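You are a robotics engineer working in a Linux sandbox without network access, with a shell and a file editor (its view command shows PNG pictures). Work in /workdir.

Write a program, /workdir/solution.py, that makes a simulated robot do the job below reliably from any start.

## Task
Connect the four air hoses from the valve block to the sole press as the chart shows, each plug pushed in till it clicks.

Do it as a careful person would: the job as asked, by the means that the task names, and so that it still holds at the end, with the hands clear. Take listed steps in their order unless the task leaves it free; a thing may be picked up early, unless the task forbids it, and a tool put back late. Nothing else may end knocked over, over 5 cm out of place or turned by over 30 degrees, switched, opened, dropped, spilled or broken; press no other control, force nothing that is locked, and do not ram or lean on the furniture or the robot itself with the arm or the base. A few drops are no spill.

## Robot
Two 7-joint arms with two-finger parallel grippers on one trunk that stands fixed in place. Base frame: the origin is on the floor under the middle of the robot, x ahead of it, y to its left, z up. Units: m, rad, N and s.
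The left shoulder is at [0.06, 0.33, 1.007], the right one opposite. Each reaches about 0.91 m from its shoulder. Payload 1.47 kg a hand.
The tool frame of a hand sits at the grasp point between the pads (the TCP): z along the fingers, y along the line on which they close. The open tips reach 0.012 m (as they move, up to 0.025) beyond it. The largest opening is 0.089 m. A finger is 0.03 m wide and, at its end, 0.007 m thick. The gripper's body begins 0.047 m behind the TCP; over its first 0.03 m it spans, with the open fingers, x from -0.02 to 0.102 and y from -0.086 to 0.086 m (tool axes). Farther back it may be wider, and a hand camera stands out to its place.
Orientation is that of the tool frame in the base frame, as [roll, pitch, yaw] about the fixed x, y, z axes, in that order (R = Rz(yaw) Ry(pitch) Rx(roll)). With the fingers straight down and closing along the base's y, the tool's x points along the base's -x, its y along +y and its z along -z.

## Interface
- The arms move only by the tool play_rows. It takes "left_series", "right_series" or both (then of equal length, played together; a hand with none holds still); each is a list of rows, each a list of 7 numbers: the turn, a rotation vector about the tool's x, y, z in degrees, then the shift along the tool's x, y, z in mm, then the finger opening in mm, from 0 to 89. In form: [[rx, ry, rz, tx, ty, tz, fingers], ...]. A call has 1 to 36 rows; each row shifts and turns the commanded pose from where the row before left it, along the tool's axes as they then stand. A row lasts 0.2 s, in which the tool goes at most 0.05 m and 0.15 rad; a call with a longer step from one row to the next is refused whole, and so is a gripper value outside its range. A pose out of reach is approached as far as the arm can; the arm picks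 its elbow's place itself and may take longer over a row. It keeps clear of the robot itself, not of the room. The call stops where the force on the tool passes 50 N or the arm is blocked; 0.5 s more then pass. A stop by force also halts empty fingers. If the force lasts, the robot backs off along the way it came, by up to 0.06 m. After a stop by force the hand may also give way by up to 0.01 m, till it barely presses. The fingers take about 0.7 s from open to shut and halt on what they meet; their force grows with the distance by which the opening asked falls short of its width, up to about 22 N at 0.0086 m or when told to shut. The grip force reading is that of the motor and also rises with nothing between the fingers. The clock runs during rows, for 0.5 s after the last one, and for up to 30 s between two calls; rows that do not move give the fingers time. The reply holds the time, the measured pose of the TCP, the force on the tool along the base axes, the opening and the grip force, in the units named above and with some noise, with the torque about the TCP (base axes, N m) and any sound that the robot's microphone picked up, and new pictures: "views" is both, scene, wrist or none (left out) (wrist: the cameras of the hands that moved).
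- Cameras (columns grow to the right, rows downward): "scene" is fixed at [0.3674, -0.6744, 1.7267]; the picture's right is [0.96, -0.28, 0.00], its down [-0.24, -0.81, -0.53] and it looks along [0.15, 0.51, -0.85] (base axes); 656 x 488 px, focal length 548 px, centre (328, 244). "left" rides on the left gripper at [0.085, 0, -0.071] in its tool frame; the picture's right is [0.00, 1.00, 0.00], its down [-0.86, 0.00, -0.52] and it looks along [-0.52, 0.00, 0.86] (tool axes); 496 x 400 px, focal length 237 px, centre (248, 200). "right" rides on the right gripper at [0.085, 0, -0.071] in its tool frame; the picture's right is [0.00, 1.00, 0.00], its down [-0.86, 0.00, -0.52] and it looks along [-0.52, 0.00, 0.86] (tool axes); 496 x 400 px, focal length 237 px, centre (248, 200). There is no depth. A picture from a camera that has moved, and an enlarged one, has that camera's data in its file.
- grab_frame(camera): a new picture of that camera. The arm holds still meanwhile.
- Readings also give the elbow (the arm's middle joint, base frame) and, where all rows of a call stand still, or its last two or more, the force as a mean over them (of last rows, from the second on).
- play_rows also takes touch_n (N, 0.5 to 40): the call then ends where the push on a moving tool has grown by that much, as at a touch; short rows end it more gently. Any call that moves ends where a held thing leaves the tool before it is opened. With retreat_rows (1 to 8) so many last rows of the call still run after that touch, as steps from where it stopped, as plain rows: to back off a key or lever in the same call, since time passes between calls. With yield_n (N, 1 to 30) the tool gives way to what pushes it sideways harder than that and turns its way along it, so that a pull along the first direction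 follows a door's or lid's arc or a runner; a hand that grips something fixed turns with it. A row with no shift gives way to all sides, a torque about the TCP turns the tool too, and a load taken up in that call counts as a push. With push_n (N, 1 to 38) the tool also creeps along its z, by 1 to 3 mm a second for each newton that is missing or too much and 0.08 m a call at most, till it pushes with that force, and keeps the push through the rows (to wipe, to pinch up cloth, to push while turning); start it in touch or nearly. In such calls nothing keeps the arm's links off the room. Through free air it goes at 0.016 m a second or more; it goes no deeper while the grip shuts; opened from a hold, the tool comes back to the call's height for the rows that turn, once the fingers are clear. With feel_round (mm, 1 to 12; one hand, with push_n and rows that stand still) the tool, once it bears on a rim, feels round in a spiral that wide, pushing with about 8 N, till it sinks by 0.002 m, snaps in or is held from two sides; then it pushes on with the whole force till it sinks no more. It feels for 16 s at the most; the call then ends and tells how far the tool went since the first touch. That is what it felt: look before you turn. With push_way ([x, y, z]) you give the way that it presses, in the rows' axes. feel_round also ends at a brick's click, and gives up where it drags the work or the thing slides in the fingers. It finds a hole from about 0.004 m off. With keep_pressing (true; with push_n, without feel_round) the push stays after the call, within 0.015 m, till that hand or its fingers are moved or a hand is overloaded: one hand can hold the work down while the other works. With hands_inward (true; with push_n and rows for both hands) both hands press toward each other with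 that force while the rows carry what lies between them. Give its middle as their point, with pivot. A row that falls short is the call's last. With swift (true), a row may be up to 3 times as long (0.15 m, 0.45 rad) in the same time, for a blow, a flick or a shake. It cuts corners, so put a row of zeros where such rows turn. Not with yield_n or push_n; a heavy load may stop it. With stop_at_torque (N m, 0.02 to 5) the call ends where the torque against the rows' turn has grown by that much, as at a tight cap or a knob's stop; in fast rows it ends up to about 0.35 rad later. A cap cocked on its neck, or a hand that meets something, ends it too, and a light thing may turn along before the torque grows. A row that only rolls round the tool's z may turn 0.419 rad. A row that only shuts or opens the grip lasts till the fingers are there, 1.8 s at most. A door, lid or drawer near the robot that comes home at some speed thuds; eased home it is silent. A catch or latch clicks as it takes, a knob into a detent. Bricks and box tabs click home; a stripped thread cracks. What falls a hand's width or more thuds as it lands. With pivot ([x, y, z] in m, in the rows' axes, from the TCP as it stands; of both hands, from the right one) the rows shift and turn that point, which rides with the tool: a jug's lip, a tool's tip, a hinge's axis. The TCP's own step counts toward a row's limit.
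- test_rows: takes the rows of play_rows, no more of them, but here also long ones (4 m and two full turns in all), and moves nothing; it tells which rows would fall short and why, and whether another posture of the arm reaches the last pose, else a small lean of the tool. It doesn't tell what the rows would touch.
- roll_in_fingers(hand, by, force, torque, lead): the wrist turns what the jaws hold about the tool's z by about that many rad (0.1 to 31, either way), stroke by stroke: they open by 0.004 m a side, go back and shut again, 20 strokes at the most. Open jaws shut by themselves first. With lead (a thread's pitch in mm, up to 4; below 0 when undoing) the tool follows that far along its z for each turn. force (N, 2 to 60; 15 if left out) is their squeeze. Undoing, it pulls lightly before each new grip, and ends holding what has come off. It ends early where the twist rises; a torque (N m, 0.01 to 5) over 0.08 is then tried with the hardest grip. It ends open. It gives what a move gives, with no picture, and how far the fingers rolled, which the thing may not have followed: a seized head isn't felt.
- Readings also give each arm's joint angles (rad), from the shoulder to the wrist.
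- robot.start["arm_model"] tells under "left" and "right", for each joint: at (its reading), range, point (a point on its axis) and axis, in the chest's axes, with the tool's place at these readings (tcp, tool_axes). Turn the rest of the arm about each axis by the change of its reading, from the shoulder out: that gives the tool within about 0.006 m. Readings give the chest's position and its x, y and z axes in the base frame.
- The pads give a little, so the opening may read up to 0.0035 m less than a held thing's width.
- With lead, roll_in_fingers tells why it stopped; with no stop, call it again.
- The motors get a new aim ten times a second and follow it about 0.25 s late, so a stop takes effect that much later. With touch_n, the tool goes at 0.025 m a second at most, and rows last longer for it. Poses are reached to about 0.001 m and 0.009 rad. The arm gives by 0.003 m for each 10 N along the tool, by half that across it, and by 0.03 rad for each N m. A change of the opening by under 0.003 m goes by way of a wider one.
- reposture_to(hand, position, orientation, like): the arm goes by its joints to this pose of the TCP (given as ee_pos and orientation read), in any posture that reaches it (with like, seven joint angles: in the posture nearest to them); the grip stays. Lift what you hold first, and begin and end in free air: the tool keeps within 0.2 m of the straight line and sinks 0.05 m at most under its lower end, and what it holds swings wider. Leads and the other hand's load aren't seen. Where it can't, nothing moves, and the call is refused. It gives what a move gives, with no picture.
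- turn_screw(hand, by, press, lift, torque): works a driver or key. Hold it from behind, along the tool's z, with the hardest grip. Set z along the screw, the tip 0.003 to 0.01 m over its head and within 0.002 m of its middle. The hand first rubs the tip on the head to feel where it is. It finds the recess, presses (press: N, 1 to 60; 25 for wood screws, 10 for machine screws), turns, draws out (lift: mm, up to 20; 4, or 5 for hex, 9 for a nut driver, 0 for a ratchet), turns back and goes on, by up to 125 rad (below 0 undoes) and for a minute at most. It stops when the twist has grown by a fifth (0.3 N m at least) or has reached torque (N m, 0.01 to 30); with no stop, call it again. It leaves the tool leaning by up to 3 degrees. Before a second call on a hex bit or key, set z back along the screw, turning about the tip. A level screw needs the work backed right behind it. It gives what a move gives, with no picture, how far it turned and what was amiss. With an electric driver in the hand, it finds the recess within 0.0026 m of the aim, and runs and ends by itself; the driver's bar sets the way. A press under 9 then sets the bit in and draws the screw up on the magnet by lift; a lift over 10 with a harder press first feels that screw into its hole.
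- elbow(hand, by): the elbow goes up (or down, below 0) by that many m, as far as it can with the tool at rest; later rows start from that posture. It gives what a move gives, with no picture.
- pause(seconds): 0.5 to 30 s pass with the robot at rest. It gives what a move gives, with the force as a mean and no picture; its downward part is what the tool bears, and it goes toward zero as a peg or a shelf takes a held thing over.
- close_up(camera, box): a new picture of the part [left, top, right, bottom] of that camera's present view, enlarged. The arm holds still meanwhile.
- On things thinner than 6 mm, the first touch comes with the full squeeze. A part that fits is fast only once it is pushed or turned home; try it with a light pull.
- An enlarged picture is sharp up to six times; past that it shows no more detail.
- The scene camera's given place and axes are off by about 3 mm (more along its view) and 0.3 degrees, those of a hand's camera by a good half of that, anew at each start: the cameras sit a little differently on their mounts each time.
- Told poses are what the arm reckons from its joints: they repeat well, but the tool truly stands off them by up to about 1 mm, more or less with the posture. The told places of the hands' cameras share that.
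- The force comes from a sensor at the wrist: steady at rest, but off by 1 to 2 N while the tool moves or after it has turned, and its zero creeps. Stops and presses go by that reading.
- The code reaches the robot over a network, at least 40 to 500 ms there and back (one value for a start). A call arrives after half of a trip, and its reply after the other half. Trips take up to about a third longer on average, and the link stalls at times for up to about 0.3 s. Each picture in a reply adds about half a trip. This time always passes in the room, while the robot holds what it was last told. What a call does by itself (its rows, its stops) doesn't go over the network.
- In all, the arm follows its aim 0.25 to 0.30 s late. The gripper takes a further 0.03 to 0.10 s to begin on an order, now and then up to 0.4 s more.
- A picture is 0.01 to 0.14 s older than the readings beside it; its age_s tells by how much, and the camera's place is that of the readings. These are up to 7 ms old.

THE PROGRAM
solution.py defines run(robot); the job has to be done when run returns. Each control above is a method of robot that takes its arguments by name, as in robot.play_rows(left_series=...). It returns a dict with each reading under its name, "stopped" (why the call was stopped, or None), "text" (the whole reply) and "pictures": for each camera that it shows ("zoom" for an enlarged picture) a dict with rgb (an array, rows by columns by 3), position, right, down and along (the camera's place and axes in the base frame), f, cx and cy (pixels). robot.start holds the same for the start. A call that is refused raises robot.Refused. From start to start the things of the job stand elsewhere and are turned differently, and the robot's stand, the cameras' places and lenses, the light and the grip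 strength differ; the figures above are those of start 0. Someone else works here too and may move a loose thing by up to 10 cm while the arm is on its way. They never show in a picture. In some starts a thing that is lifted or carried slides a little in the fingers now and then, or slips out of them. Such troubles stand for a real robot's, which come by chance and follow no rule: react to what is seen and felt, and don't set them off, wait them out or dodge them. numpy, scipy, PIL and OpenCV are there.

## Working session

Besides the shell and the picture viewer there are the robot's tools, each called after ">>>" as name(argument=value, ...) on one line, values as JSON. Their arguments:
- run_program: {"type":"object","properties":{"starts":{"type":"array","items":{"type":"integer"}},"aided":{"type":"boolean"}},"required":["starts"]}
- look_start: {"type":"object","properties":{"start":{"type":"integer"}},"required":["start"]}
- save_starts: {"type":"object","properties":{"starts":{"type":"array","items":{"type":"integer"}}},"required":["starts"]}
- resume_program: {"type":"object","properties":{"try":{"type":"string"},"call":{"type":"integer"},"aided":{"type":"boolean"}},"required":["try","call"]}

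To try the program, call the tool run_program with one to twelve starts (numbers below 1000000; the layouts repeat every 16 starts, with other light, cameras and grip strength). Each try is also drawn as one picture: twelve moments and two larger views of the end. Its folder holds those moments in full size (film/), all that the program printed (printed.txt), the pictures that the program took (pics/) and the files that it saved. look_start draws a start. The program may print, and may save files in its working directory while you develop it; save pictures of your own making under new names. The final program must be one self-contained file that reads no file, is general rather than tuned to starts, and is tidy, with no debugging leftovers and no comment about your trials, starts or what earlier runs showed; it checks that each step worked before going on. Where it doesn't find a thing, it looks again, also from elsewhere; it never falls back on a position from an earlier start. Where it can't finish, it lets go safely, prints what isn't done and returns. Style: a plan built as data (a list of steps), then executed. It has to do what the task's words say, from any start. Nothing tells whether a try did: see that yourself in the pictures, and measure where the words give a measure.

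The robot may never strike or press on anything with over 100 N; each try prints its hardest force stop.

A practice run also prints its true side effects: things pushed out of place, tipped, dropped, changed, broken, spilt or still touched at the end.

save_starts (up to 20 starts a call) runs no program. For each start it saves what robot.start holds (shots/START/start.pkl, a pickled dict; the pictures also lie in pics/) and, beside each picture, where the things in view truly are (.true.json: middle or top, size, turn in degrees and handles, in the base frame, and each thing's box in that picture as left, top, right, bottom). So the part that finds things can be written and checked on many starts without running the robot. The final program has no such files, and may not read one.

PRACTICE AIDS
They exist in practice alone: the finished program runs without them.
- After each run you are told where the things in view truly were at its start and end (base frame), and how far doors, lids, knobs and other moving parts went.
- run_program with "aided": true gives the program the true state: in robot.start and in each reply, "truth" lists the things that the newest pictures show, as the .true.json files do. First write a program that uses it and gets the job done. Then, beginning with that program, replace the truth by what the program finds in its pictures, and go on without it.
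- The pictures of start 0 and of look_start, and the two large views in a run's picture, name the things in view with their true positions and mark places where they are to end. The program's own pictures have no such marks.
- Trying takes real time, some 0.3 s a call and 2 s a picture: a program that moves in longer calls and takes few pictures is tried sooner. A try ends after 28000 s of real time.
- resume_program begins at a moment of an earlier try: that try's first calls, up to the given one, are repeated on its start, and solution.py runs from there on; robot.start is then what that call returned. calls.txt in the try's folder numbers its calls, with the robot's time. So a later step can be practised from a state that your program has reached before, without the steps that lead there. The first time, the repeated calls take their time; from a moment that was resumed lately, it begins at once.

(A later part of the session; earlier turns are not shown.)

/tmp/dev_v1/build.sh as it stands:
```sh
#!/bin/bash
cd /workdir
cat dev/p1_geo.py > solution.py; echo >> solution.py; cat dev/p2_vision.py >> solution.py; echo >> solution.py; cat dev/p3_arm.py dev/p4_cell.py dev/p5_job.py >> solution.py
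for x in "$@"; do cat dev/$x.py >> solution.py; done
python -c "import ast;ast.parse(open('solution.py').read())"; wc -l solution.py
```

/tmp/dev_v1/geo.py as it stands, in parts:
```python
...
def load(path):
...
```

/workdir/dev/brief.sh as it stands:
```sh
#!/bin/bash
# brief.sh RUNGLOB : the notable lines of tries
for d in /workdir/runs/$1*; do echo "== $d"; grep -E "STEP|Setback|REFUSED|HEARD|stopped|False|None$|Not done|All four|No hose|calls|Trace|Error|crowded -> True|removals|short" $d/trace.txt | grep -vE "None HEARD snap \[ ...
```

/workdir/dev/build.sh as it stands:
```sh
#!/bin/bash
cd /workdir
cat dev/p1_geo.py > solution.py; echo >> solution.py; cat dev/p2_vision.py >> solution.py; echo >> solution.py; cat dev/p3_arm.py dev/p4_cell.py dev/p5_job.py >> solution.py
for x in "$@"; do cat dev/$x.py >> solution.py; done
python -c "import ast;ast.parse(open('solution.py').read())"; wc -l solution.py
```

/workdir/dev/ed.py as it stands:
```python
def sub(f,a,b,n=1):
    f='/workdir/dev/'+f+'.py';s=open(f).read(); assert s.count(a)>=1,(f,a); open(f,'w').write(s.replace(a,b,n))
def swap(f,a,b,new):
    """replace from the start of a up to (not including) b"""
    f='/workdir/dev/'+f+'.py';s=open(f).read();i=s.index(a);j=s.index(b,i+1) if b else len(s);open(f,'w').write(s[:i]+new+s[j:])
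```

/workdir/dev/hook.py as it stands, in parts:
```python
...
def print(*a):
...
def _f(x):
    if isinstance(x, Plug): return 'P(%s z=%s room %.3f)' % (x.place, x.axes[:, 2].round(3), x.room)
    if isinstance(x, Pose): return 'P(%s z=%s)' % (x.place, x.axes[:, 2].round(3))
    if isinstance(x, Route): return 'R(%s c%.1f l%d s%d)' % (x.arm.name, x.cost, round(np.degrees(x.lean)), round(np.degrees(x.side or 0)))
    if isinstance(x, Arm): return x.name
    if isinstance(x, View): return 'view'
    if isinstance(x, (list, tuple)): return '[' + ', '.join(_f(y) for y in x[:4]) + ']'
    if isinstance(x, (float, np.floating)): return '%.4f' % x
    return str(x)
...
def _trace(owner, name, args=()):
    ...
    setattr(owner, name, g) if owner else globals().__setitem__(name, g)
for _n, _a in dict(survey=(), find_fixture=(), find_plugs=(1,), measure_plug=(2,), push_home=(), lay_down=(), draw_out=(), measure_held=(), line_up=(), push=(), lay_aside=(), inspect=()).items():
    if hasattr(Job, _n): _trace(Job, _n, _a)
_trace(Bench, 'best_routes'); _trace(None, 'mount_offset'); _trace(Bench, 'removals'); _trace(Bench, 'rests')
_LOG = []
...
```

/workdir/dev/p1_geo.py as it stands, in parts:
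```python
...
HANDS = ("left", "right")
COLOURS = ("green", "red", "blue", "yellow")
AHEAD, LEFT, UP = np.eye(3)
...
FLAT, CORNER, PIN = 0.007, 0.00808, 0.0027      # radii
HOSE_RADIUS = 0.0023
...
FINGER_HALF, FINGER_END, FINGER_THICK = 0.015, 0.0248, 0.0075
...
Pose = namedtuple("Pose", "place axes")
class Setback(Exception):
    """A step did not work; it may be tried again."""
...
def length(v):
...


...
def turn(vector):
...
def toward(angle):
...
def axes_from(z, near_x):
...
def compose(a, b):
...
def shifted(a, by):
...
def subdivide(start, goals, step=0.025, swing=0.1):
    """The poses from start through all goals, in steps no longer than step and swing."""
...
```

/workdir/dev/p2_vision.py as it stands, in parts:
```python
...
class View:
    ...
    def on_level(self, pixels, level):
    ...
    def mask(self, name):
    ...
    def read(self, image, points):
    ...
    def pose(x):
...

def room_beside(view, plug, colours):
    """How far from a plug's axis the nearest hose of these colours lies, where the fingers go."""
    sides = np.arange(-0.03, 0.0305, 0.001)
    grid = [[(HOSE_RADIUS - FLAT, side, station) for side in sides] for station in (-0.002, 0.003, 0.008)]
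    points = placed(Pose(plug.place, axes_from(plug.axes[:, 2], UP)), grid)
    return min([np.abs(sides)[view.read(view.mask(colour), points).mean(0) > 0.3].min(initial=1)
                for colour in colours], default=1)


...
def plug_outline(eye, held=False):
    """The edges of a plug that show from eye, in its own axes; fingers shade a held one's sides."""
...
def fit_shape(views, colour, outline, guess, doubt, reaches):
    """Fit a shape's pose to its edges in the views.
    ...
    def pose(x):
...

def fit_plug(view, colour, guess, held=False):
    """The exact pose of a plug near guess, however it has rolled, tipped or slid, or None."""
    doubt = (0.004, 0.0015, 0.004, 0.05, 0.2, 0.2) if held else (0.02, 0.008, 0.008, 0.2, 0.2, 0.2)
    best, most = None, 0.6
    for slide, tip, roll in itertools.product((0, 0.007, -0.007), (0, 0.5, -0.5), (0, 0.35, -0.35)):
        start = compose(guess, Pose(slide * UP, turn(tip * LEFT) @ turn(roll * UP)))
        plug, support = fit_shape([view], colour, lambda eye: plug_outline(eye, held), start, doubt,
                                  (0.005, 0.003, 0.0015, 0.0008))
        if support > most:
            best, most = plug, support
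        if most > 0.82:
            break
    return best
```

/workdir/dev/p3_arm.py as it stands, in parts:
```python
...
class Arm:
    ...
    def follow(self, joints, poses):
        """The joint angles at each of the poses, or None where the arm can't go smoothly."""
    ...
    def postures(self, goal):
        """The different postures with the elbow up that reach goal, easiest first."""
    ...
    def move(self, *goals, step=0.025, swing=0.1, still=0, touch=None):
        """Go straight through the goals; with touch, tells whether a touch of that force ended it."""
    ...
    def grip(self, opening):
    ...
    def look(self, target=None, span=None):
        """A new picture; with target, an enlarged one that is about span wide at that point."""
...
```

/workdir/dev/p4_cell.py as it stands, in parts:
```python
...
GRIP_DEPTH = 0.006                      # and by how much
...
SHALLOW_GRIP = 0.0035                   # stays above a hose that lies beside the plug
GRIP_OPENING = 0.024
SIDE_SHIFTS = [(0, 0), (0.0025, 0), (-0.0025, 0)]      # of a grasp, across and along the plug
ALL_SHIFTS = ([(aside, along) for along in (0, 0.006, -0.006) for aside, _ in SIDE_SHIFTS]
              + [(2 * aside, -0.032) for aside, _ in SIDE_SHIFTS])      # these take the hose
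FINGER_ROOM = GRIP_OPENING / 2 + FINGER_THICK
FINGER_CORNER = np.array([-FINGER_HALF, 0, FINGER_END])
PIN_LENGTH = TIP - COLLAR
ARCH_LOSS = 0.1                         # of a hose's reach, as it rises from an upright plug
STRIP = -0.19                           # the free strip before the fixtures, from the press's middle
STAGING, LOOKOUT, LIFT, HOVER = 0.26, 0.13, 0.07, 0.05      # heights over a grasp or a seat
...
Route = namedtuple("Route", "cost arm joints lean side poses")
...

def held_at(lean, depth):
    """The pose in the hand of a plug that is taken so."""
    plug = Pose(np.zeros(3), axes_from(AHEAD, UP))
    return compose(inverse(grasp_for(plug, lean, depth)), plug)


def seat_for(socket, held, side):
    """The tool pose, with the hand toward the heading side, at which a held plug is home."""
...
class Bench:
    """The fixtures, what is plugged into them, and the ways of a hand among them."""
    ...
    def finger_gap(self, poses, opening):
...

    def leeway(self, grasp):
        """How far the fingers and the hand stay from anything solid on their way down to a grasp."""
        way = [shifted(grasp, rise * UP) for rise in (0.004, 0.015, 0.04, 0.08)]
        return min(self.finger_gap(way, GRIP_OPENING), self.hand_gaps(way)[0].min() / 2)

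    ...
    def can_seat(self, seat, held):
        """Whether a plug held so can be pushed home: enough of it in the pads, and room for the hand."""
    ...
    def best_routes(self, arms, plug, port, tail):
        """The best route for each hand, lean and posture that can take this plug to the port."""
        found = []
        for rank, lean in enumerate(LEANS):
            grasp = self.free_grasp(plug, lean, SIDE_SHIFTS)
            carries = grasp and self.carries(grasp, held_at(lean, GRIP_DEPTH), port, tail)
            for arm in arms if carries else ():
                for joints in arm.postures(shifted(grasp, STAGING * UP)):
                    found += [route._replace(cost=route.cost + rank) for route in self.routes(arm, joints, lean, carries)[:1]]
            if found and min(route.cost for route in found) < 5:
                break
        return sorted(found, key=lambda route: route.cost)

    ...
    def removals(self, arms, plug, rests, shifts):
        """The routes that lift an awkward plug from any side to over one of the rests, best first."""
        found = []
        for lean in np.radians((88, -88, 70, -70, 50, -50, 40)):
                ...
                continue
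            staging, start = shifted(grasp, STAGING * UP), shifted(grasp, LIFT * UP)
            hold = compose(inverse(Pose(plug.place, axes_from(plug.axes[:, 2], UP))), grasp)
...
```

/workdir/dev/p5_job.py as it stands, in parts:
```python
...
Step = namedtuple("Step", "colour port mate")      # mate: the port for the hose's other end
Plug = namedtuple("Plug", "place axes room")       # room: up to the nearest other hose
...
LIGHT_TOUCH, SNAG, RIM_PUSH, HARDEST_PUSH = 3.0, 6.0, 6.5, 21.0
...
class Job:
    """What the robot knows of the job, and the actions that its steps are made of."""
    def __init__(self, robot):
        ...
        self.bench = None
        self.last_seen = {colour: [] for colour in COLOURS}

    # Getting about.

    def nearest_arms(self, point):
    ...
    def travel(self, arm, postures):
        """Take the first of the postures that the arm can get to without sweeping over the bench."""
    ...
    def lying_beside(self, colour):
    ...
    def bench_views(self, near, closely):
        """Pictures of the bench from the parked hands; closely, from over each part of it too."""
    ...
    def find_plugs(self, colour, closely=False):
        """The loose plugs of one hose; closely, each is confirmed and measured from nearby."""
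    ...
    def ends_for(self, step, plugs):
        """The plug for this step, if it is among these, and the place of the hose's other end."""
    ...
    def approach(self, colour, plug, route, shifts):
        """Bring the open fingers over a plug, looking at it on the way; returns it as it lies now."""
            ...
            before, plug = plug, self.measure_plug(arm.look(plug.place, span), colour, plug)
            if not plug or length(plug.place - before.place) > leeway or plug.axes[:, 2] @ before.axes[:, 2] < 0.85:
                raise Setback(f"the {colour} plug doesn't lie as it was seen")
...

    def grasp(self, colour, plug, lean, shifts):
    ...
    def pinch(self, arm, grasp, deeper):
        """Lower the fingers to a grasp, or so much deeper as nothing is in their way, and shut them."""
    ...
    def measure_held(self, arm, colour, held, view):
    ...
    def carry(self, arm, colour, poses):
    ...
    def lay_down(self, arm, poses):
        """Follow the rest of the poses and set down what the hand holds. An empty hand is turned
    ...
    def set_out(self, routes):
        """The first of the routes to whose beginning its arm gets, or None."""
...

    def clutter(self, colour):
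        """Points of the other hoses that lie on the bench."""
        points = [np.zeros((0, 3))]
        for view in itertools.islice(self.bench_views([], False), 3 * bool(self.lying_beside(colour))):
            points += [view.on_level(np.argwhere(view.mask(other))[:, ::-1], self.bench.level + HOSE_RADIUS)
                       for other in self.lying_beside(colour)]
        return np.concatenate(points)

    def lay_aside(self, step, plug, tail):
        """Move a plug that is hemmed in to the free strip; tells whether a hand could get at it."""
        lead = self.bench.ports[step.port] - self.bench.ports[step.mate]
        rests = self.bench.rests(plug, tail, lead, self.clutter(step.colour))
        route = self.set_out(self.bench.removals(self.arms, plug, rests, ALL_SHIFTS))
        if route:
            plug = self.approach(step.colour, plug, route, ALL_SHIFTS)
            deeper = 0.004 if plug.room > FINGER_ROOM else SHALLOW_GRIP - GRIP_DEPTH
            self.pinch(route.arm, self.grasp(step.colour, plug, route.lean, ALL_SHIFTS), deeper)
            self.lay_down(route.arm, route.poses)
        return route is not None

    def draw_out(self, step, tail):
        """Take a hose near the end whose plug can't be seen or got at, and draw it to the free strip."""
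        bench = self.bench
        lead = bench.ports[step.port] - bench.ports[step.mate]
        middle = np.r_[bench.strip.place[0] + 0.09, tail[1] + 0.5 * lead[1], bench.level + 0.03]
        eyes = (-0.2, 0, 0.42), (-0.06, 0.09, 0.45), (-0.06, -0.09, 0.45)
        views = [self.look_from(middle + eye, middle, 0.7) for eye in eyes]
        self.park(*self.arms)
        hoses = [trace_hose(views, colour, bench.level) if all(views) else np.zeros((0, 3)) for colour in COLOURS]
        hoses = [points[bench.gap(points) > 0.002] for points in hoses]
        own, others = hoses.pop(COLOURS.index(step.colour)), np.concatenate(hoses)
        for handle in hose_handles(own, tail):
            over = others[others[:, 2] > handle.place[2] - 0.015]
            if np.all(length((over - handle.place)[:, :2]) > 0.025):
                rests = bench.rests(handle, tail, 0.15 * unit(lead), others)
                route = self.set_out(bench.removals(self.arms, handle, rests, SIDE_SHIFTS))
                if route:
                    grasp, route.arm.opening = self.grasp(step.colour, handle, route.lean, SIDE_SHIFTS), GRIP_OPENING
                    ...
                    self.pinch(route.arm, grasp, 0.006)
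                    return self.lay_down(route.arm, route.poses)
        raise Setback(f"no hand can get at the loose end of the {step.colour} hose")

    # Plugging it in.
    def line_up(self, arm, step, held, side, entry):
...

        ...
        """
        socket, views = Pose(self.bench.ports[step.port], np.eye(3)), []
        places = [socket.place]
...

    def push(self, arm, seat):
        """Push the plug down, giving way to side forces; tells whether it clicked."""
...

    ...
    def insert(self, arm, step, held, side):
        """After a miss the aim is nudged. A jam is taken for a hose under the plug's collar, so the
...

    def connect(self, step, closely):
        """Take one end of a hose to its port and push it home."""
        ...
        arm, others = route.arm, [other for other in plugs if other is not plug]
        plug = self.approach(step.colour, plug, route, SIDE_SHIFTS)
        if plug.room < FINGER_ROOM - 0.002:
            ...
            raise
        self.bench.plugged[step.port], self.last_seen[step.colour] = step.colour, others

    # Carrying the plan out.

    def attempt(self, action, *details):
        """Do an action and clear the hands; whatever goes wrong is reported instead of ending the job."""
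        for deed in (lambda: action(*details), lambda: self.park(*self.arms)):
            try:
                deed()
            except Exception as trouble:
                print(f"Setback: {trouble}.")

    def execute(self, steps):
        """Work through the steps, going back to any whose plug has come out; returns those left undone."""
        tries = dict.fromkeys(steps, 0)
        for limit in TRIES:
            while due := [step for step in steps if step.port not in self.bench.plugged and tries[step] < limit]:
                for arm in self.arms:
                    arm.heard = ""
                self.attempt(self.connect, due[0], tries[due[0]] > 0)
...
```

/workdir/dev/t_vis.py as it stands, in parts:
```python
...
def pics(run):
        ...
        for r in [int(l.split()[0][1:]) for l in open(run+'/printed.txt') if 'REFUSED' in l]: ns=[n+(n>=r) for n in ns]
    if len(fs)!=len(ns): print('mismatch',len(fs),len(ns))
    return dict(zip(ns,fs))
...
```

```bash
cd /workdir && mkdir -p dev/v017 && cp dev/p?_*.py dev/v017/ && python - <<'E'
import sys;sys.path.insert(0,'dev')
from ed import *
# vision: prefer fits near the guess
swap('p2_vision','def fit_plug(',None,'''def fit_plug(view, colour, guess, held=False):
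    """The exact pose of a plug near guess, however it has rolled, tipped or slid, or None."""
    doubt = (0.004, 0.0015, 0.004, 0.05, 0.2, 0.2) if held else (0.02, 0.008, 0.008, 0.2, 0.2, 0.2)
    best, most = None, 0
    for slide, tip, roll in itertools.product((0, 0.007, -0.007), (0, 0.5, -0.5), (0, 0.35, -0.35)):
        start = compose(guess, Pose(slide * UP, turn(tip * LEFT) @ turn(roll * UP)))
        plug, support = fit_shape([view], colour, lambda eye: plug_outline(eye, held), start, doubt,
                                  (0.005, 0.003, 0.0015, 0.0008))
        merit = support - 0.5 * (1 - plug.axes[:, 2] @ guess.axes[:, 2])
        if support > 0.6 and merit > most:
            best, most = plug, merit
        if most > 0.82:
            break
    return best

''')
sub('p2_vision','''def room_beside(''','''def lies_alike(plug, other, within):
    return length(plug.place - other.place) < within and plug.axes[:, 2] @ other.axes[:, 2] > 0.85


def room_beside(''')
# cell
sub('p4_cell','''ALL_SHIFTS = ([(aside, along) for along in (0, 0.006, -0.006) for aside, _ in SIDE_SHIFTS]
              + [(2 * aside, -0.032) for aside, _ in SIDE_SHIFTS])      # these take the hose
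''','''BODY_SHIFTS = [(aside, along) for along in (0, 0.006, -0.006) for aside, _ in SIDE_SHIFTS]
NECK_SHIFTS = [(2 * aside, -0.032) for aside, _ in SIDE_SHIFTS]
''')
sub('p4_cell','''def held_at(''','''def staging_for(grasp):
    """Where a hand sets out for a grasp: high over it, and drawn in if it reaches back over the plug."""
    return shifted(grasp, STAGING * UP + 0.15 * min(0, grasp.axes[0, 2]) * AHEAD)


def held_at(''')
sub('p4_cell','arm.postures(shifted(grasp, STAGING * UP))','arm.postures(staging_for(grasp))')
sub('p4_cell','staging, start = shifted(grasp, STAGING * UP), shifted','staging, start = staging_for(grasp), shifted')
s=open('dev/p4_cell.py').read()
s+='''
    def strokes(self, arms, plug):
        """The routes on which shut fingers draw across a plug's top and away from the fixtures, best first."""
        top, found = plug.place + (FLAT + FINGER_END) * UP, []
        for angle, start in itertools.product(np.radians(np.arange(0, 360, 20)), (-0.005, 0.003, 0.011)):
            way = toward(angle)
            poses = [Pose(top + (start + run) * way, axes_from(-UP, way)) for run in np.linspace(0, STROKE, 4)]
            if min(self.leeway(pose, 0) for pose in poses) > 0.001:
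                found.append((start - min(0.03, self.gap(plug.place + 0.7 * STROKE * way)) + 0.003 * way[0]
                              + 0.02 * abs(way @ plug.axes[:, 2]), poses))
        return [Route(cost, arm, joints, None, None, poses)
                for cost, poses in sorted(found, key=lambda pair: pair[0])[:3]
                for arm in arms for joints in arm.postures(staging_for(poses[0]))
                if arm.follow(joints, subdivide(staging_for(poses[0]), poses, 0.04))]
'''
open('dev/p4_cell.py','w').write(s)
sub('p4_cell','def leeway(self, grasp):','def leeway(self, grasp, opening=GRIP_OPENING):')
sub('p4_cell','return min(self.finger_gap(way, GRIP_OPENING), self.hand','return min(self.finger_gap(way, opening), self.hand')
sub('p4_cell','STRIP = -0.19 ','STROKE = 0.04                           # by which the fingertips rake a plug\nSTRIP = -0.19 ')
# job
sub('p5_job','''        self.last_seen = {colour: [] for colour in COLOURS}
''','''        self.last_seen = {colour: [] for colour in COLOURS}
        self.tried = {colour: [] for colour in COLOURS}      # (action, how the plug lay)
''')
sub('p5_job','if not plug or length(plug.place - before.place) > leeway or plug.axes[:, 2] @ before.axes[:, 2] < 0.85:','if not plug or not lies_alike(plug, before, leeway):')
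swap('p5_job','    def clutter(','    def draw_out(','''    def clutter(self, colour):
        """Points not to lay a plug on: the other hoses on the bench, and where it has lain awkwardly."""
        points = [np.reshape([plug.place for _, plug in self.tried[colour]], (-1, 3))]
        for view in itertools.islice(self.bench_views([], False), 3 * bool(self.lying_beside(colour))):
            points += [view.on_level(np.argwhere(view.mask(other))[:, ::-1], self.bench.level + HOSE_RADIUS)
                       for other in self.lying_beside(colour)]
        return np.concatenate(points)

    def lay_aside(self, step, plug, tail, shifts=BODY_SHIFTS):
        """Move a plug that is hemmed in to the free strip; tells whether a hand could get at it."""
        lead = self.bench.ports[step.port] - self.bench.ports[step.mate]
        rests = self.bench.rests(plug, tail, lead, self.clutter(step.colour))
        route = self.set_out(self.bench.removals(self.arms, plug, rests, shifts))
        if route:
            plug = self.approach(step.colour, plug, route, shifts)
            deeper = 0.004 if plug.room > FINGER_ROOM or shifts is NECK_SHIFTS else SHALLOW_GRIP - GRIP_DEPTH
            self.pinch(route.arm, self.grasp(step.colour, plug, route.lean, shifts), deeper)
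            self.lay_down(route.arm, route.poses)
        return route is not None

    def lift_by_neck(self, step, plug, tail):
        return self.lay_aside(step, plug, tail, NECK_SHIFTS)

    def rake(self, step, plug, tail):
        """Roll a plug away from what it lies against; tells whether a hand could get at it."""
        route = self.set_out(self.bench.strokes(self.nearest_arms(plug.place), plug))
        if route:
            arm, first, last = route.arm, route.poses[0], route.poses[-1]
            arm.opening = 0
            arm.move(shifted(first, LOOKOUT * UP))
            if arm.move(shifted(first, 0.015 * UP), touch=SNAG):
                raise Setback(f"something lies over the {step.colour} plug")
            arm.move(shifted(first, -0.008 * UP), step=0.0015, touch=LIGHT_TOUCH)
            arm.move(shifted(arm.aim, last.place - first.place), step=0.003, touch=2 * SNAG)
        return route is not None

''')
sub('p5_job','''    def draw_out(self, step, tail):
        """Take a hose near the end whose plug can't be seen or got at, and draw it to the free strip."""''','''    def draw_out(self, step, plug, tail):
        """Draw a hose to the free strip by a part near its end; tells whether a hand could get at one."""''')
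sub('p5_job','''                    return self.lay_down(route.arm, route.poses)
        raise Setback(f"no hand can get at the loose end of the {step.colour} hose")
''','''                    self.lay_down(route.arm, route.poses)
                    return True
        return False
''')
swap('p5_job','        socket, views = Pose(self.bench.ports[step.port]','    def push(','''        port, views = Pose(self.bench.ports[step.port], np.eye(3)), []
        socket = port.place
        for gap, span in ((HOVER - PIN_LENGTH, 0.15), (0.007, 0.105)):
            if not self.bench.can_seat(seat_for(port.place, held, side), held):
                raise Setback(f"the {step.colour} plug sits badly in the fingers")
            poses = [seat_for(socket + (gap + PIN_LENGTH) * UP, held, side)]
            beside = shifted(poses[0], entry * toward(side))
            if views and entry and self.bench.can_seat(shifted(beside, -0.005 * UP), held):
                poses = [shifted(poses[0], 0.09 * UP), shifted(beside, 0.09 * UP), beside] + poses
            self.carry(arm, step.colour, poses)
            views.append(arm.look(socket + (gap / 2 + 0.012) * UP, span))
            held = self.measure_held(arm, step.colour, held, views[-1])
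            seen, support = fit_shape(views, "brass", socket_outline, port, (0.0006,) * 3 + (1e-4,) * 3,
                                      (0.003, 0.002, 0.0012, 0.0007))
            if support > 0.35 and length(seen.place - port.place) < 0.005:
                socket = seen.place
        return socket, held

''')
swap('p5_job','    def connect(','        plug = self.approach(step.colour, plug, route, SIDE','''    def plug_in(self, step, plug, tail):
        """Take a plug to its port and push it home; tells whether a hand could get at it."""
        route = plug.room > FINGER_ROOM and self.set_out(self.bench.best_routes(self.arms, plug, step.port, tail))
        if not route:
            return False
        arm, others = route.arm, [other for other in self.last_seen[step.colour] if other is not plug]
''')
sub('p5_job','''= step.colour, others

    # Carrying the plan out.
''','''= step.colour, others
        return True

    # Carrying the plan out.

    def connect(self, step, closely):
        """Plug one end of a hose in, or else move it to where that can be done. Of the ways to do
        so, that comes first which was tried least on the plug as it lies."""
        plug, tail = self.ends_for(step, self.find_plugs(step.colour, closely))
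        if not closely:
            return plug and self.plug_in(step, plug, tail)
        actions = [self.plug_in, self.lay_aside, self.lift_by_neck, self.rake] * bool(plug) + [self.draw_out]
        tried = [action for action, lay in self.tried[step.colour] if plug and lies_alike(plug, lay, 0.012)]
        for action in sorted(actions, key=tried.count):
            self.tried[step.colour] += [(action, plug)] * bool(plug)
            if action(step, plug, tail):
                return True
        raise Setback(f"no hand can get at the loose end of the {step.colour} hose")
''')
sub('hook',"lay_aside=(), inspect","lay_aside=(), rake=(), plug_in=(), inspect")
sub('hook',"np.degrees(x.lean)","np.degrees(x.lean or 0)")
sub('hook',"_trace(Bench, 'rests')","_trace(Bench, 'rests'); _trace(Bench, 'strokes')")
E
cat > dev/mkres.py <<'E'
"""mkres.py RUN CALL [port,port..] [tries] : write dev/res.py that goes on from that STEP of that try"""
import sys,pickle,glob,numpy as np
run,call=sys.argv[1],int(sys.argv[2])
log=pickle.load(open(f'/workdir/runs/{run}/log.pkl','rb'));S=[e for e in log if e[0]=='state'];s=[e for e in S if e[1]==call][-1]
n=int(run.split('start')[1]);st=pickle.load(open(f'/workdir/shots/{n}/start.pkl','rb'))
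steps=list(dict.fromkeys(e[5] for e in S))
if len(sys.argv)>3: steps=[x for p in sys.argv[3].split(',') for x in steps if x[1]==p]
D=dict(model=st['arm_model'],cams={h:{k:float(st['pictures'][h][k]) for k in('f','cx','cy')} for h in('left','right')},fix=[[np.asarray(x).tolist() for x in p] for p in s[2]],plugged=s[3],cal=[[np.asarray(x).tolist() for x in c] for c in s[4]],steps=steps)
open('/workdir/dev/res.py','w').write('''
_D = %r
TRIES = (%s,)
def _run(robot):
    robot.start = dict(robot.start, arm_model=_D['model'], pictures={h: dict(_D['cams'][h], rgb=np.full((400, 496, 3), 128)) for h in HANDS})
    if 'left_ee_pos' not in robot.start: robot.start = dict(robot.pause(seconds=0.5), arm_model=robot.start['arm_model'], pictures=robot.start['pictures'])
    job = Job(robot); job.bench = Bench(*(Pose(*map(np.array, p)) for p in _D['fix'])); job.bench.plugged = dict(_D['plugged'])
    for a, c in zip(job.arms, _D['cal']): a.gains, a.offset = map(np.array, c)
    print('left', job.execute([Step(*s) for s in _D['steps']]))
'''%(D,sys.argv[4] if len(sys.argv)>4 else 6))
E
sed -i 's/|crowded -> True|removals|short"/|rake ->|removals|short"/; s/|crowded -> False|/|plug_in -> False|/' dev/brief.sh
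python dev/mkres.py 017_start13 309 INNER 5 && bash dev/build.sh hook res
```

```text
1643 solution.py
```

>>> resume_program(try="017_start13", call=309)

```text
start 13: the program ran to its end; ended at 784 s after 99 calls; force stops 0; side effects: none; picture: runs/018_start13/film.png
truly, at the start (base frame, m): green air hose middle [0.49, 0.058, 0.744]; green hose plug middle [0.47, 0.323, 0.747], turned -27.0 degrees; green hose plug middle [0.508, -0.207, 0.747], turned 125.0 degrees; red air hose middle [0.485, 0.326, 0.743]; red hose plug middle [0.457, 0.522, 0.747], turned -135.0 degrees; red hose plug middle [0.514, 0.13, 0.747], turned -124.0 degrees; blue air hose middle [0.441, 0.085, 0.743]; blue hose plug middle [0.434, 0.383, 0.747], turned 174.0 degrees; blue hose plug middle [0.447, -0.213, 0.747], turned 175.0 degrees; yellow air hose middle [0.521, -0.153, 0.743]; yellow hose plug middle [0.46, 0.042, 0.747], turned -126.0 degrees; yellow hose plug middle [0.552, -0.358, 0.747], turned -146.0 degrees
truly, at the end (base frame, m): green air hose middle [0.57, 0.129, 0.804]; green hose plug middle [0.502, 0.336, 0.752], turned -134.0 degrees; green hose plug middle [0.532, -0.11, 0.748], turned -15.0 degrees; red air hose middle [0.613, 0.226, 0.86]; red hose plug middle [0.604, 0.34, 0.811], turned -40.0 degrees; red hose plug middle [0.66, 0.133, 0.828], turned -151.0 degrees; blue air hose middle [0.626, 0.046, 0.844]; blue hose plug middle [0.604, 0.289, 0.812], turned -40.0 degrees; blue hose plug middle [0.664, -0.183, 0.827], turned -130.0 degrees; yellow air hose middle [0.587, 0.082, 0.841]; yellow hose plug middle [0.604, 0.239, 0.81], turned 180.0 degrees; yellow hose plug middle [0.57, -0.039, 0.827], turned 150.0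 degrees
left [Step(colour='green', port='INNER', mate='1')]
calls 96 clock 783.7 real 120
```

```bash
cd /workdir && cut -c1-200 runs/018_start13/trace.txt | grep -v supports | head -70; ls runs/018_start13/pics | head -50; head -5 runs/018_start13/calls.txt; cat dev/multi.py
```

```text
#0 t=0 STEP ('green', 'INNER', '1')
  #1 t=0 find_plugs green -> [P([0.5086 0.3307 0.7483] z=[-0.766  0.643  0.   ] room 1.000), P([ 0.5341 -0.115   0.7483] z=[-0.242 -0.97   0.   ] room 1.000)]
  #1 t=0 best_routes -> []
  #1 t=0 plug_in -> False
#1 t=0 STEP ('green', 'INNER', '1')
  #4 t=541 measure_plug green -> P([0.506  0.3321 0.7542] z=[-0.779  0.532 -0.333] room 1.000)
  #8 t=546 measure_plug green -> P([ 0.5318 -0.1063  0.7509] z=[-0.211 -0.974 -0.087] room 1.000)
  #9 t=550 find_plugs green -> [P([0.506  0.3321 0.7542] z=[-0.779  0.532 -0.333] room 1.000), P([ 0.5318 -0.1063  0.7509] z=[-0.211 -0.974 -0.087] room 1.000)]
  #9 t=550 best_routes -> []
  #9 t=550 plug_in -> False
  #9 t=550 rests -> [P([ 0.4788 -0.1093  0.7474] z=[-0.019 -1.    -0.   ]), P([ 0.4688 -0.0892  0.7474] z=[-0.026 -1.    -0.   ]), P([ 0.4888 -0.1093  0.7474] z=[-0.012 -1.    -0.   ])]
  #9 t=550 removals -> []
  #9 t=550 lay_aside -> False
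  #9 t=550 rests -> [P([ 0.4788 -0.1093  0.7474] z=[-0.019 -1.    -0.   ]), P([ 0.4688 -0.0892  0.7474] z=[-0.026 -1.    -0.   ]), P([ 0.4888 -0.1093  0.7474] z=[-0.012 -1.    -0.   ])]
  #9 t=550 removals -> []
  #9 t=550 lay_aside -> False
  #9 t=550 strokes -> [R(right c-0.0 l0 s0), R(left c-0.0 l0 s0), R(right c-0.0 l0 s0), R(left c-0.0 l0 s0)]
   #13 play_rows stopped in row 15 (right hand): the force on the tool changed by as much as was asked; the commanded pose now lies on the row's line, as far along as the tool got  []
  #14 t=569 rake -> True
   #15 grip right 0.024 [ 0.4986 -0.0935  0.7803] w 0.0241 0.0 q [ 0.46  0.38  0.03  2.13 -0.01  0.62 -2.29]
#18 t=586 STEP ('green', 'INNER', '1')
  #21 t=588 measure_plug green -> P([0.5056 0.3321 0.7538] z=[-0.775  0.54  -0.33 ] room 1.000)
  #25 t=594 measure_plug green -> P([ 0.5321 -0.106   0.7506] z=[-0.209 -0.975 -0.079] room 1.000)
  #26 t=597 find_plugs green -> [P([0.5056 0.3321 0.7538] z=[-0.775  0.54  -0.33 ] room 1.000), P([ 0.5321 -0.106   0.7506] z=[-0.209 -0.975 -0.079] room 1.000)]
  #33 t=610 rests -> [P([ 0.4589 -0.0492  0.7474] z=[-0.037 -0.999 -0.   ]), P([ 0.4489 -0.0492  0.7474] z=[-0.045 -0.999 -0.   ]), P([ 0.4289 -0.0492  0.7474] z=[-0.06  -0.998 -0.   ])]
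  #33 t=610 removals -> []
  #33 t=610 rests -> [P([ 0.4589 -0.0492  0.7474] z=[-0.037 -0.999 -0.   ]), P([ 0.4489 -0.0492  0.7474] z=[-0.045 -0.999 -0.   ]), P([ 0.4689 -0.0292  0.7474] z=[-0.03 -1.   -0.  ])]
  #33 t=610 removals -> []
  #33 t=610 draw_out -> False
  #33 t=610 best_routes -> []
  #33 t=610 plug_in -> False
  #33 t=610 rests -> [P([ 0.4788 -0.1093  0.7474] z=[-0.018 -1.    -0.   ]), P([ 0.4688 -0.0892  0.7474] z=[-0.026 -1.    -0.   ]), P([ 0.4888 -0.1093  0.7474] z=[-0.011 -1.    -0.   ])]
  #33 t=610 removals -> []
  #33 t=610 lay_aside -> False
  #33 t=610 rests -> [P([ 0.4788 -0.1093  0.7474] z=[-0.018 -1.    -0.   ]), P([ 0.4688 -0.0892  0.7474] z=[-0.026 -1.    -0.   ]), P([ 0.4888 -0.1093  0.7474] z=[-0.011 -1.    -0.   ])]
  #33 t=610 removals -> []
  #33 t=610 lay_aside -> False
  #33 t=610 strokes -> [R(right c-0.0 l0 s0), R(left c-0.0 l0 s0), R(right c-0.0 l0 s0), R(left c-0.0 l0 s0)]
   #37 play_rows stopped in row 15 (right hand): the force on the tool changed by as much as was asked; the commanded pose now lies on the row's line, as far along as the tool got  []
  #38 t=628 rake -> True
   #39 grip right 0.024 [ 0.4989 -0.0942  0.7805] w 0.0241 0.2 q [ 0.48  0.38  0.01  2.13 -0.01  0.62 -2.29]
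#42 t=645 STEP ('green', 'INNER', '1')
  #45 t=647 measure_plug green -> P([0.5057 0.332  0.7538] z=[-0.776  0.54  -0.325] room 1.000)
  #49 t=653 measure_plug green -> P([ 0.5321 -0.1064  0.7508] z=[-0.211 -0.974 -0.086] room 1.000)
  #50 t=656 find_plugs green -> [P([0.5057 0.332  0.7538] z=[-0.776  0.54  -0.325] room 1.000), P([ 0.5321 -0.1064  0.7508] z=[-0.211 -0.974 -0.086] room 1.000)]
  #57 t=669 rests -> [P([ 0.4589 -0.0492  0.7474] z=[-0.037 -0.999 -0.   ]), P([ 0.4489 -0.0492  0.7474] z=[-0.045 -0.999 -0.   ]), P([ 0.4489 -0.0292  0.7474] z=[-0.047 -0.999 -0.   ])]
  #57 t=669 removals -> []
  #57 t=669 draw_out -> False
  #57 t=669 best_routes -> []
  #57 t=669 plug_in -> False
  #57 t=669 rests -> [P([ 0.4788 -0.1093  0.7474] z=[-0.018 -1.    -0.   ]), P([ 0.4688 -0.0892  0.7474] z=[-0.026 -1.    -0.   ]), P([ 0.4888 -0.1093  0.7474] z=[-0.011 -1.    -0.   ])]
  #57 t=669 removals -> []
  #57 t=669 lay_aside -> False
  #57 t=669 rests -> [P([ 0.4788 -0.1093  0.7474] z=[-0.018 -1.    -0.   ]), P([ 0.4688 -0.0892  0.7474] z=[-0.026 -1.    -0.   ]), P([ 0.4888 -0.1093  0.7474] z=[-0.011 -1.    -0.   ])]
  #57 t=669 removals -> []
  #57 t=669 lay_aside -> False
  #57 t=669 strokes -> [R(right c-0.0 l0 s0), R(left c-0.0 l0 s0), R(right c-0.0 l0 s0), R(left c-0.0 l0 s0)]
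   #61 play_rows stopped in row 15 (right hand): the force on the tool changed by as much as was asked; the commanded pose now lies on the row's line, as far along as the tool got  []
  #62 t=687 rake -> True
   #63 grip right 0.024 [ 0.4997 -0.0943  0.7802] w 0.0241 0.1 q [ 0.49  0.38  0.    2.13 -0.    0.62 -2.3 ]
#66 t=704 STEP ('green', 'INNER', '1')
  #69 t=706 measure_plug green -> P([0.5057 0.3323 0.7541] z=[-0.788  0.522 -0.327] room 1.000)
  #73 t=712 measure_plug green -> P([ 0.5323 -0.1062  0.7507] z=[-0.21  -0.974 -0.084] room 1.000)
  #74 t=715 find_plugs green -> [P([0.5057 0.3323 0.7541] z=[-0.788  0.522 -0.327] room 1.000), P([ 0.5323 -0.1062  0.7507] z=[-0.21  -0.974 -0.084] room 1.000)]
  #81 t=729 rests -> [P([ 0.4589 -0.0492  0.7474] z=[-0.037 -0.999 -0.   ]), P([ 0.4588 -0.0692  0.7474] z=[-0.035 -0.999 -0.   ]), P([ 0.4488 -0.0692  0.7474] z=[-0.042 -0.999 -0.   ])]
  #81 t=729 removals -> []
  #81 t=729 rests -> [P([ 0.4589 -0.0492  0.7474] z=[-0.037 -0.999 -0.   ]), P([ 0.4489 -0.0492  0.7474] z=[-0.045 -0.999 -0.   ]), P([ 0.4689 -0.0292  0.7474] z=[-0.03 -1.   -0.  ])]
  #81 t=729 removals -> []
  #81 t=729 draw_out -> False
  #81 t=729 best_routes -> []
353_zoom.json
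353_zoom.png
354_zoom.json
354_zoom.png
356_zoom.json
356_zoom.png
358_zoom.json
358_zoom.png
360_zoom.json
360_zoom.png
372_zoom.json
372_zoom.png
374_zoom.json
374_zoom.png
376_zoom.json
376_zoom.png
379_zoom.json
379_zoom.png
382_zoom.json
382_zoom.png
384_zoom.json
384_zoom.png
386_zoom.json
386_zoom.png
398_zoom.json
398_zoom.png
400_zoom.json
400_zoom.png
402_zoom.json
402_zoom.png
404_zoom.json
404_zoom.png
407_zoom.json
407_zoom.png
410_zoom.json
410_zoom.png
412_zoom.json
412_zoom.png
424_zoom.json
424_zoom.png
426_zoom.json
426_zoom.png
428_zoom.json
428_zoom.png
430_zoom.json
430_zoom.png
433_zoom.json
433_zoom.png
435_zoom.json
435_zoom.png
1 3.4 s reposture_to
2 6.3 s reposture_to
3 8.5 s reposture_to
4 8.7 s grab_frame
5 10.8 s reposture_to
"""multi.py RUN:n,n-m RUN:... [cols=4] [s=.8] : montage over several runs"""
import sys,glob
sys.path.insert(0,'/workdir/dev')
from t_vis import *
opt=dict(a.split('=') for a in sys.argv[1:] if '=' in a)
ims=[]
for a in sys.argv[1:]:
    if '=' in a: continue
    r,sel=a.split(':'); run='/workdir/runs/'+r.replace('_','_start') if 'start' not in r else '/workdir/runs/'+r
    P=pics(run)
    for s in sel.split(','):
        if s.endswith('+'): ns=[min(n for n in P if n>=int(s[:-1]))]
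        elif s.endswith('<'): ns=[max(n for n in P if n<=int(s[:-1]))]
        else:
            lo,_,hi=s.partition('-'); ns=[n for n in sorted(P) if int(lo)<=n<=int(hi or lo)]
        for n in ns:
            im=(255*(cv2.imread(P[n])/255.)**float(opt.get('g',.8))).astype(np.uint8); t='%s:%d'%(r.split('_')[1],n)
            cv2.putText(im,t,(4,22),0,.8,(0,0,0),4);cv2.putText(im,t,(4,22),0,.8,(0,255,255),2); ims.append(cv2.resize(im,(496,400)))
c=int(opt.get('cols',4));ims+=[ims[0]*0]*(-len(ims)%c)
m=np.vstack([np.hstack(ims[i:i+c]) for i in range(0,len(ims),c)]);s=float(opt.get('s',.8))
cv2.imwrite('/tmp/m.png',cv2.resize(m,None,fx=s,fy=s,interpolation=cv2.INTER_AREA))
```

View /workdir/runs/018_start13/film.png

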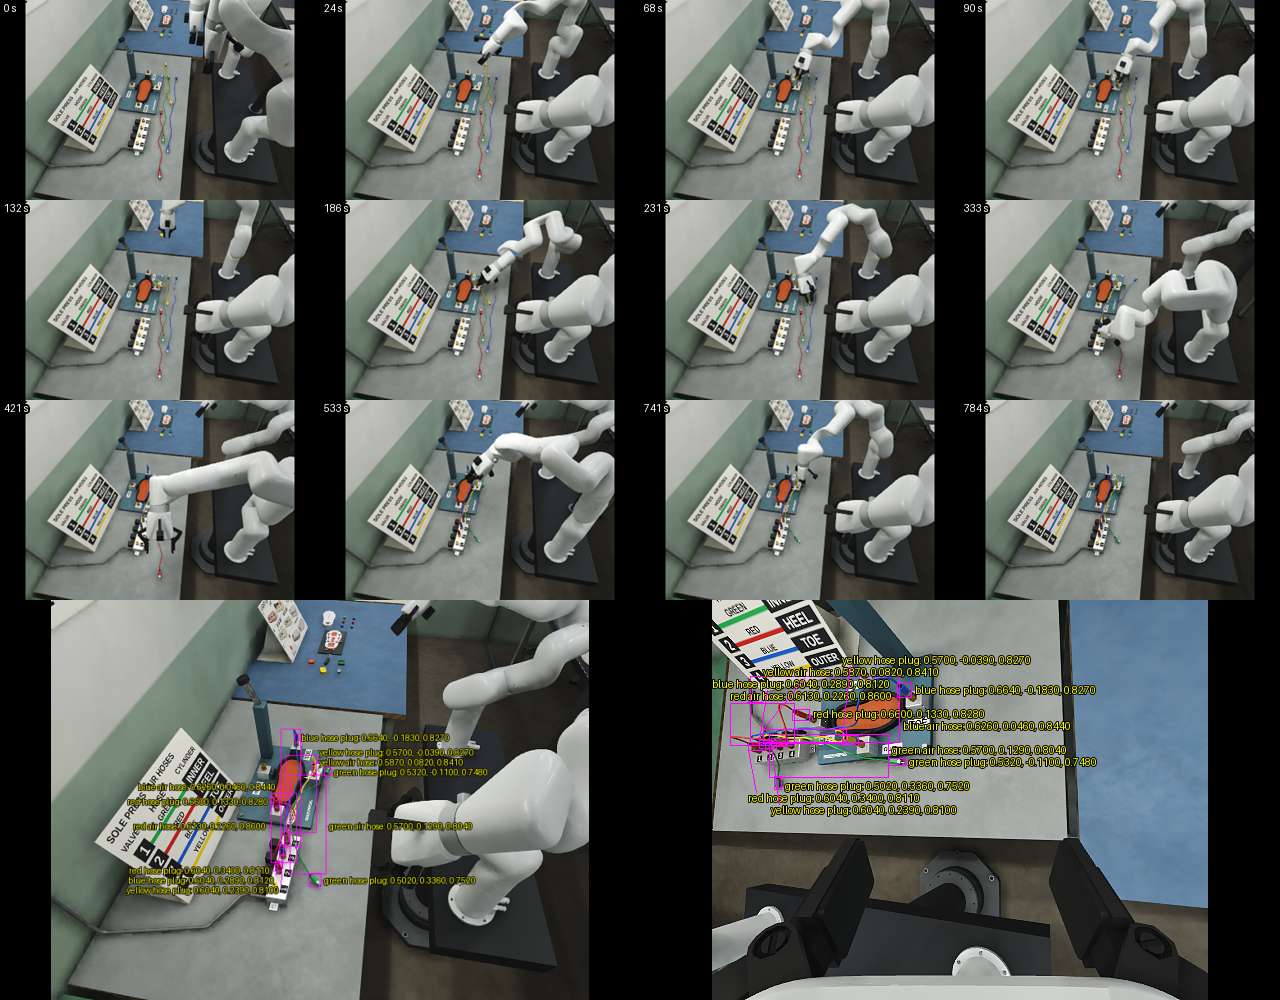

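```bash
cd /workdir && cat > dev/e2.py <<'E'
_ex = Job.execute
def _probe(job, steps):
    robot = job.robot
    def truth(tag, arm):
        r = robot.grab_frame(camera=arm.name)
        print(tag, arm.pose.place, arm.force, [(t['centre'], t.get('turn')) for t in r['truth'] if t['name'] == 'green hose plug' and t['centre'][1] < 0.1])
    plug = Plug(np.array([0.5318, -0.1063, 0.7509]), axes_from([-0.211, -0.974, -0.087], UP), 1)
    route = job.set_out(job.bench.strokes(job.nearest_arms(plug.place), plug))
    arm, first, last = route.arm, route.poses[0], route.poses[-1]
    print('stroke', first.place, last.place)
    arm.opening = 0
    arm.move(shifted(first, 0.015 * UP), still=2); truth('over', arm)
    arm.move(shifted(first, -0.008 * UP), step=0.0015, touch=LIGHT_TOUCH); truth('touch', arm)
    for k in range(5):
        arm.move(shifted(arm.aim, (last.place - first.place) / 5), step=0.003, still=2); truth('s', arm)
    arm.move(shifted(arm.aim, 0.03 * UP), still=2); truth('up', arm)
    # straddle and slide
    g = Pose(plug.place + (FINGER_END - .002) * UP, axes_from(-UP, plug.axes[:, 2] * np.sign(plug.axes[:, 2] @ arm.aim.axes[:, 1]) * -1))
    job.travel(arm, arm.postures(staging_for(g)))
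    arm.opening = GRIP_OPENING
    arm.move(shifted(g, 0.025 * UP), still=2); truth('over', arm)
    arm.move(shifted(g, -0.006 * UP), step=0.0015, touch=LIGHT_TOUCH); truth('touch', arm)
    out = g.axes[:, 1] * -np.sign(g.axes[0, 1])
    for k in range(4):
        arm.move(shifted(arm.aim, .005 * out), step=0.003, still=2); truth('s', arm)
    arm.move(shifted(arm.aim, -0.015 * UP), step=0.0015, touch=LIGHT_TOUCH); truth('down', arm)
    arm.grip(0); truth('grip', arm)
Job.execute = _probe
E
bash dev/build.sh hook res e2
```

```text
1671 solution.py
```

>>> resume_program(try="017_start13", call=309, aided=true)

```text
start 13: the program crashed; ended at 565 s after 18 calls; force stops 0; side effects: none; picture: runs/019_start13/film.png
truly, at the start (base frame, m): green air hose middle [0.49, 0.058, 0.744]; green hose plug middle [0.47, 0.323, 0.747], turned -27.0 degrees; green hose plug middle [0.508, -0.207, 0.747], turned 125.0 degrees; red air hose middle [0.485, 0.326, 0.743]; red hose plug middle [0.457, 0.522, 0.747], turned -135.0 degrees; red hose plug middle [0.514, 0.13, 0.747], turned -124.0 degrees; blue air hose middle [0.441, 0.085, 0.743]; blue hose plug middle [0.434, 0.383, 0.747], turned 174.0 degrees; blue hose plug middle [0.447, -0.213, 0.747], turned 175.0 degrees; yellow air hose middle [0.521, -0.153, 0.743]; yellow hose plug middle [0.46, 0.042, 0.747], turned -126.0 degrees; yellow hose plug middle [0.552, -0.358, 0.747], turned -146.0 degrees
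truly, at the end (base frame, m): green air hose middle [0.57, 0.128, 0.804]; green hose plug middle [0.502, 0.335, 0.752], turned -134.0 degrees; green hose plug middle [0.532, -0.11, 0.748], turned -15.0 degrees; red air hose middle [0.613, 0.226, 0.86]; red hose plug middle [0.604, 0.34, 0.811], turned -40.0 degrees; red hose plug middle [0.66, 0.133, 0.828], turned -151.0 degrees; blue air hose middle [0.626, 0.046, 0.844]; blue hose plug middle [0.604, 0.289, 0.812], turned -40.0 degrees; blue hose plug middle [0.664, -0.183, 0.827], turned -130.0 degrees; yellow air hose middle [0.587, 0.082, 0.841]; yellow hose plug middle [0.604, 0.239, 0.81], turned 180.0 degrees; yellow hose plug middle [0.57, -0.039, 0.827], turned 150.0 degrees
stroke [ 0.5365 -0.108   0.7827] [ 0.4989 -0.0943  0.7827]
over [ 0.5358 -0.1081  0.7967] [ 0.33  0.25 -0.09] [([0.532, -0.111, 0.748], None)]
touch [ 0.5361 -0.1077  0.7802] [-0.4  0.1  0.5] [([0.532, -0.11, 0.748], None)]
s [ 0.5285 -0.105   0.7802] [ 0.03 -0.01  0.28] [([0.532, -0.11, 0.748], None)]
s [ 0.5209 -0.1023  0.7805] [ 0.02 -0.05  0.09] [([0.532, -0.11, 0.748], None)]
s [ 0.5134 -0.0997  0.7799] [-0.08  0.12  0.13] [([0.532, -0.11, 0.748], None)]
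s [ 0.5061 -0.0964  0.7801] [-0.07 -0.06 -0.09] [([0.532, -0.11, 0.748], None)]
s [ 0.4981 -0.094   0.7796] [-0.17  0.12  0.06] [([0.532, -0.11, 0.748], None)]
up [ 0.4983 -0.0941  0.8108] [-0.37  0.04  0.16] [([0.532, -0.11, 0.748], None)]
calls 18 clock 565.1 real 17
Traceback (most recent call last):
  File "solution.py", line 1631, in run
    try: _run(_Link(robot))
         ~~~~^^^^^^^^^^^^^^
  File "solution.py", line 1643, in _run
    print('left', job.execute([Step(*s) for s in _D['steps']]))
                  ~~~~~~~~~~~^^^^^^^^^^^^^^^^^^^^^^^^^^^^^^^^^
  File "solution.py", line 1664, in _probe
    arm.move(shifted(g, 0.025 * UP), still=2); truth('over', arm)
    ~~~~~~~~^^^^^^^^^^^^^^^^^^^^^^^^^^^^^^^^^
  File "solution.py", line 1605, in _move
    r = _mv(s, *g, **k)
  File "solution.py", line 732, in move
    raise Setback(self.reply["stopped"] or f"the {self.name} hand fell short")
<run_path>.Setback: the right hand fell short
```

```bash
cd /workdir && cat > dev/e2.py <<'E'
_ex = Job.execute
def _probe(job, steps):
    robot = job.robot
    def truth(tag, arm):
        r = robot.grab_frame(camera=arm.name)
        print(tag, arm.pose.place, arm.force, [t['centre'] for t in r['truth'] if t['name'] == 'green hose plug' and t['centre'][1] < 0.1])
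    plug = Plug(np.array([0.5318, -0.1063, 0.7509]), axes_from([-0.211, -0.974, -0.087], UP), 1)
    route = job.set_out(job.bench.strokes(job.nearest_arms(plug.place), plug))
    arm, first, last = route.arm, route.poses[0], route.poses[-1]
    print('stroke', first.place, last.place)
    arm.opening = 0
    arm.move(shifted(first, 0.015 * UP), still=2); truth('over', arm)
    arm.move(shifted(first, -0.008 * UP), step=0.0015, touch=LIGHT_TOUCH); truth('touch', arm)
    arm.move(shifted(arm.aim, -0.004 * UP), step=0.0015, still=2); truth('press', arm)
    for k in range(8):
        arm.move(shifted(arm.aim, (last.place - first.place) / 8), step=0.003, still=2); truth('s', arm)
    arm.move(shifted(arm.aim, 0.03 * UP), still=2); truth('up', arm)
Job.execute = _probe
E
bash dev/build.sh hook res e2
```

```text
1661 solution.py
```

>>> resume_program(try="017_start13", call=309, aided=true)

```text
start 13: the program ran to its end; ended at 567 s after 25 calls; force stops 0; side effects: none; picture: runs/020_start13/film.png
truly, at the start (base frame, m): green air hose middle [0.49, 0.058, 0.744]; green hose plug middle [0.47, 0.323, 0.747], turned -27.0 degrees; green hose plug middle [0.508, -0.207, 0.747], turned 125.0 degrees; red air hose middle [0.485, 0.326, 0.743]; red hose plug middle [0.457, 0.522, 0.747], turned -135.0 degrees; red hose plug middle [0.514, 0.13, 0.747], turned -124.0 degrees; blue air hose middle [0.441, 0.085, 0.743]; blue hose plug middle [0.434, 0.383, 0.747], turned 174.0 degrees; blue hose plug middle [0.447, -0.213, 0.747], turned 175.0 degrees; yellow air hose middle [0.521, -0.153, 0.743]; yellow hose plug middle [0.46, 0.042, 0.747], turned -126.0 degrees; yellow hose plug middle [0.552, -0.358, 0.747], turned -146.0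 degrees
truly, at the end (base frame, m): green air hose middle [0.567, 0.13, 0.801]; green hose plug middle [0.502, 0.335, 0.752], turned -133.0 degrees; green hose plug middle [0.51, -0.102, 0.747], turned -23.0 degrees; red air hose middle [0.613, 0.226, 0.859]; red hose plug middle [0.604, 0.34, 0.811], turned -40.0 degrees; red hose plug middle [0.66, 0.133, 0.828], turned -151.0 degrees; blue air hose middle [0.626, 0.047, 0.843]; blue hose plug middle [0.604, 0.289, 0.812], turned -40.0 degrees; blue hose plug middle [0.664, -0.183, 0.827], turned -130.0 degrees; yellow air hose middle [0.587, 0.082, 0.841]; yellow hose plug middle [0.604, 0.239, 0.81], turned 179.0 degrees; yellow hose plug middle [0.57, -0.039, 0.827], turned 150.0 degrees
stroke [ 0.5365 -0.108   0.7827] [ 0.4989 -0.0943  0.7827]
over [ 0.5364 -0.1077  0.7972] [0.3  0.34 0.  ] [[0.532, -0.111, 0.748]]
touch [ 0.5365 -0.1078  0.7802] [-0.1  0.   0.3] [[0.532, -0.111, 0.748]]
press [ 0.5366 -0.1077  0.7801] [-4.06 -1.6   7.91] [[0.532, -0.11, 0.748]]
s [ 0.5354 -0.1072  0.7802] [ 2.57 -1.54  5.32] [[0.532, -0.11, 0.748]]
s [ 0.5304 -0.1056  0.7801] [ 2.67 -1.62  5.71] [[0.532, -0.11, 0.748]]
s [ 0.5242 -0.1032  0.7779] [ 1.53 -1.35  4.07] [[0.531, -0.109, 0.747]]
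s [ 0.518  -0.1003  0.7778] [ 0.38 -0.63  4.45] [[0.526, -0.106, 0.747]]
s [ 0.5148 -0.0993  0.7779] [ 1.72 -0.64  3.89] [[0.523, -0.106, 0.747]]
s [ 0.5095 -0.0971  0.7779] [ 1.83 -0.92  4.4 ] [[0.518, -0.103, 0.747]]
s [ 0.5051 -0.0953  0.7777] [ 1.72 -0.55  4.01] [[0.514, -0.102, 0.747]]
s [ 0.5004 -0.0942  0.778 ] [ 1.72 -0.93  4.04] [[0.509, -0.1, 0.747]]
up [ 0.4991 -0.0939  0.8063] [-0.3   0.14  0.03] [[0.51, -0.102, 0.747]]
left None
calls 25 clock 567.1 real 25
```

```bash
cd /workdir && python - <<'E'
import sys;sys.path.insert(0,'dev')
from ed import *
sub('p5_job','''            arm.move(shifted(arm.aim, last.place - first.place), step=0.003, touch=2 * SNAG)
''','''            arm.move(shifted(arm.aim, -0.004 * UP), step=0.0015)
            arm.move(shifted(arm.aim, last.place - first.place), step=0.003, touch=2 * SNAG)
            arm.move(shifted(arm.aim, 0.012 * UP))
''')
sub('p5_job','Roll a plug away from what','Drag a plug away from what')
# pictures of resumed runs
sub('t_vis',"    if len(fs)!=len(ns): print('mismatch',len(fs),len(ns))","""    if len(fs)<len(ns):
        first=int(open(run+'/calls.txt').read().split('\\n')[-2].split()[0])-int([l for l in open(run+'/trace.txt') if l.startswith('calls')][0].split()[1])
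        ns=[n-first for n in ns if n>first]
    if len(fs)!=len(ns): print('mismatch',len(fs),len(ns))""")
E
python dev/mkres.py 017_start26 535 HEEL 6 && bash dev/build.sh hook res
```

```text
1645 solution.py
```

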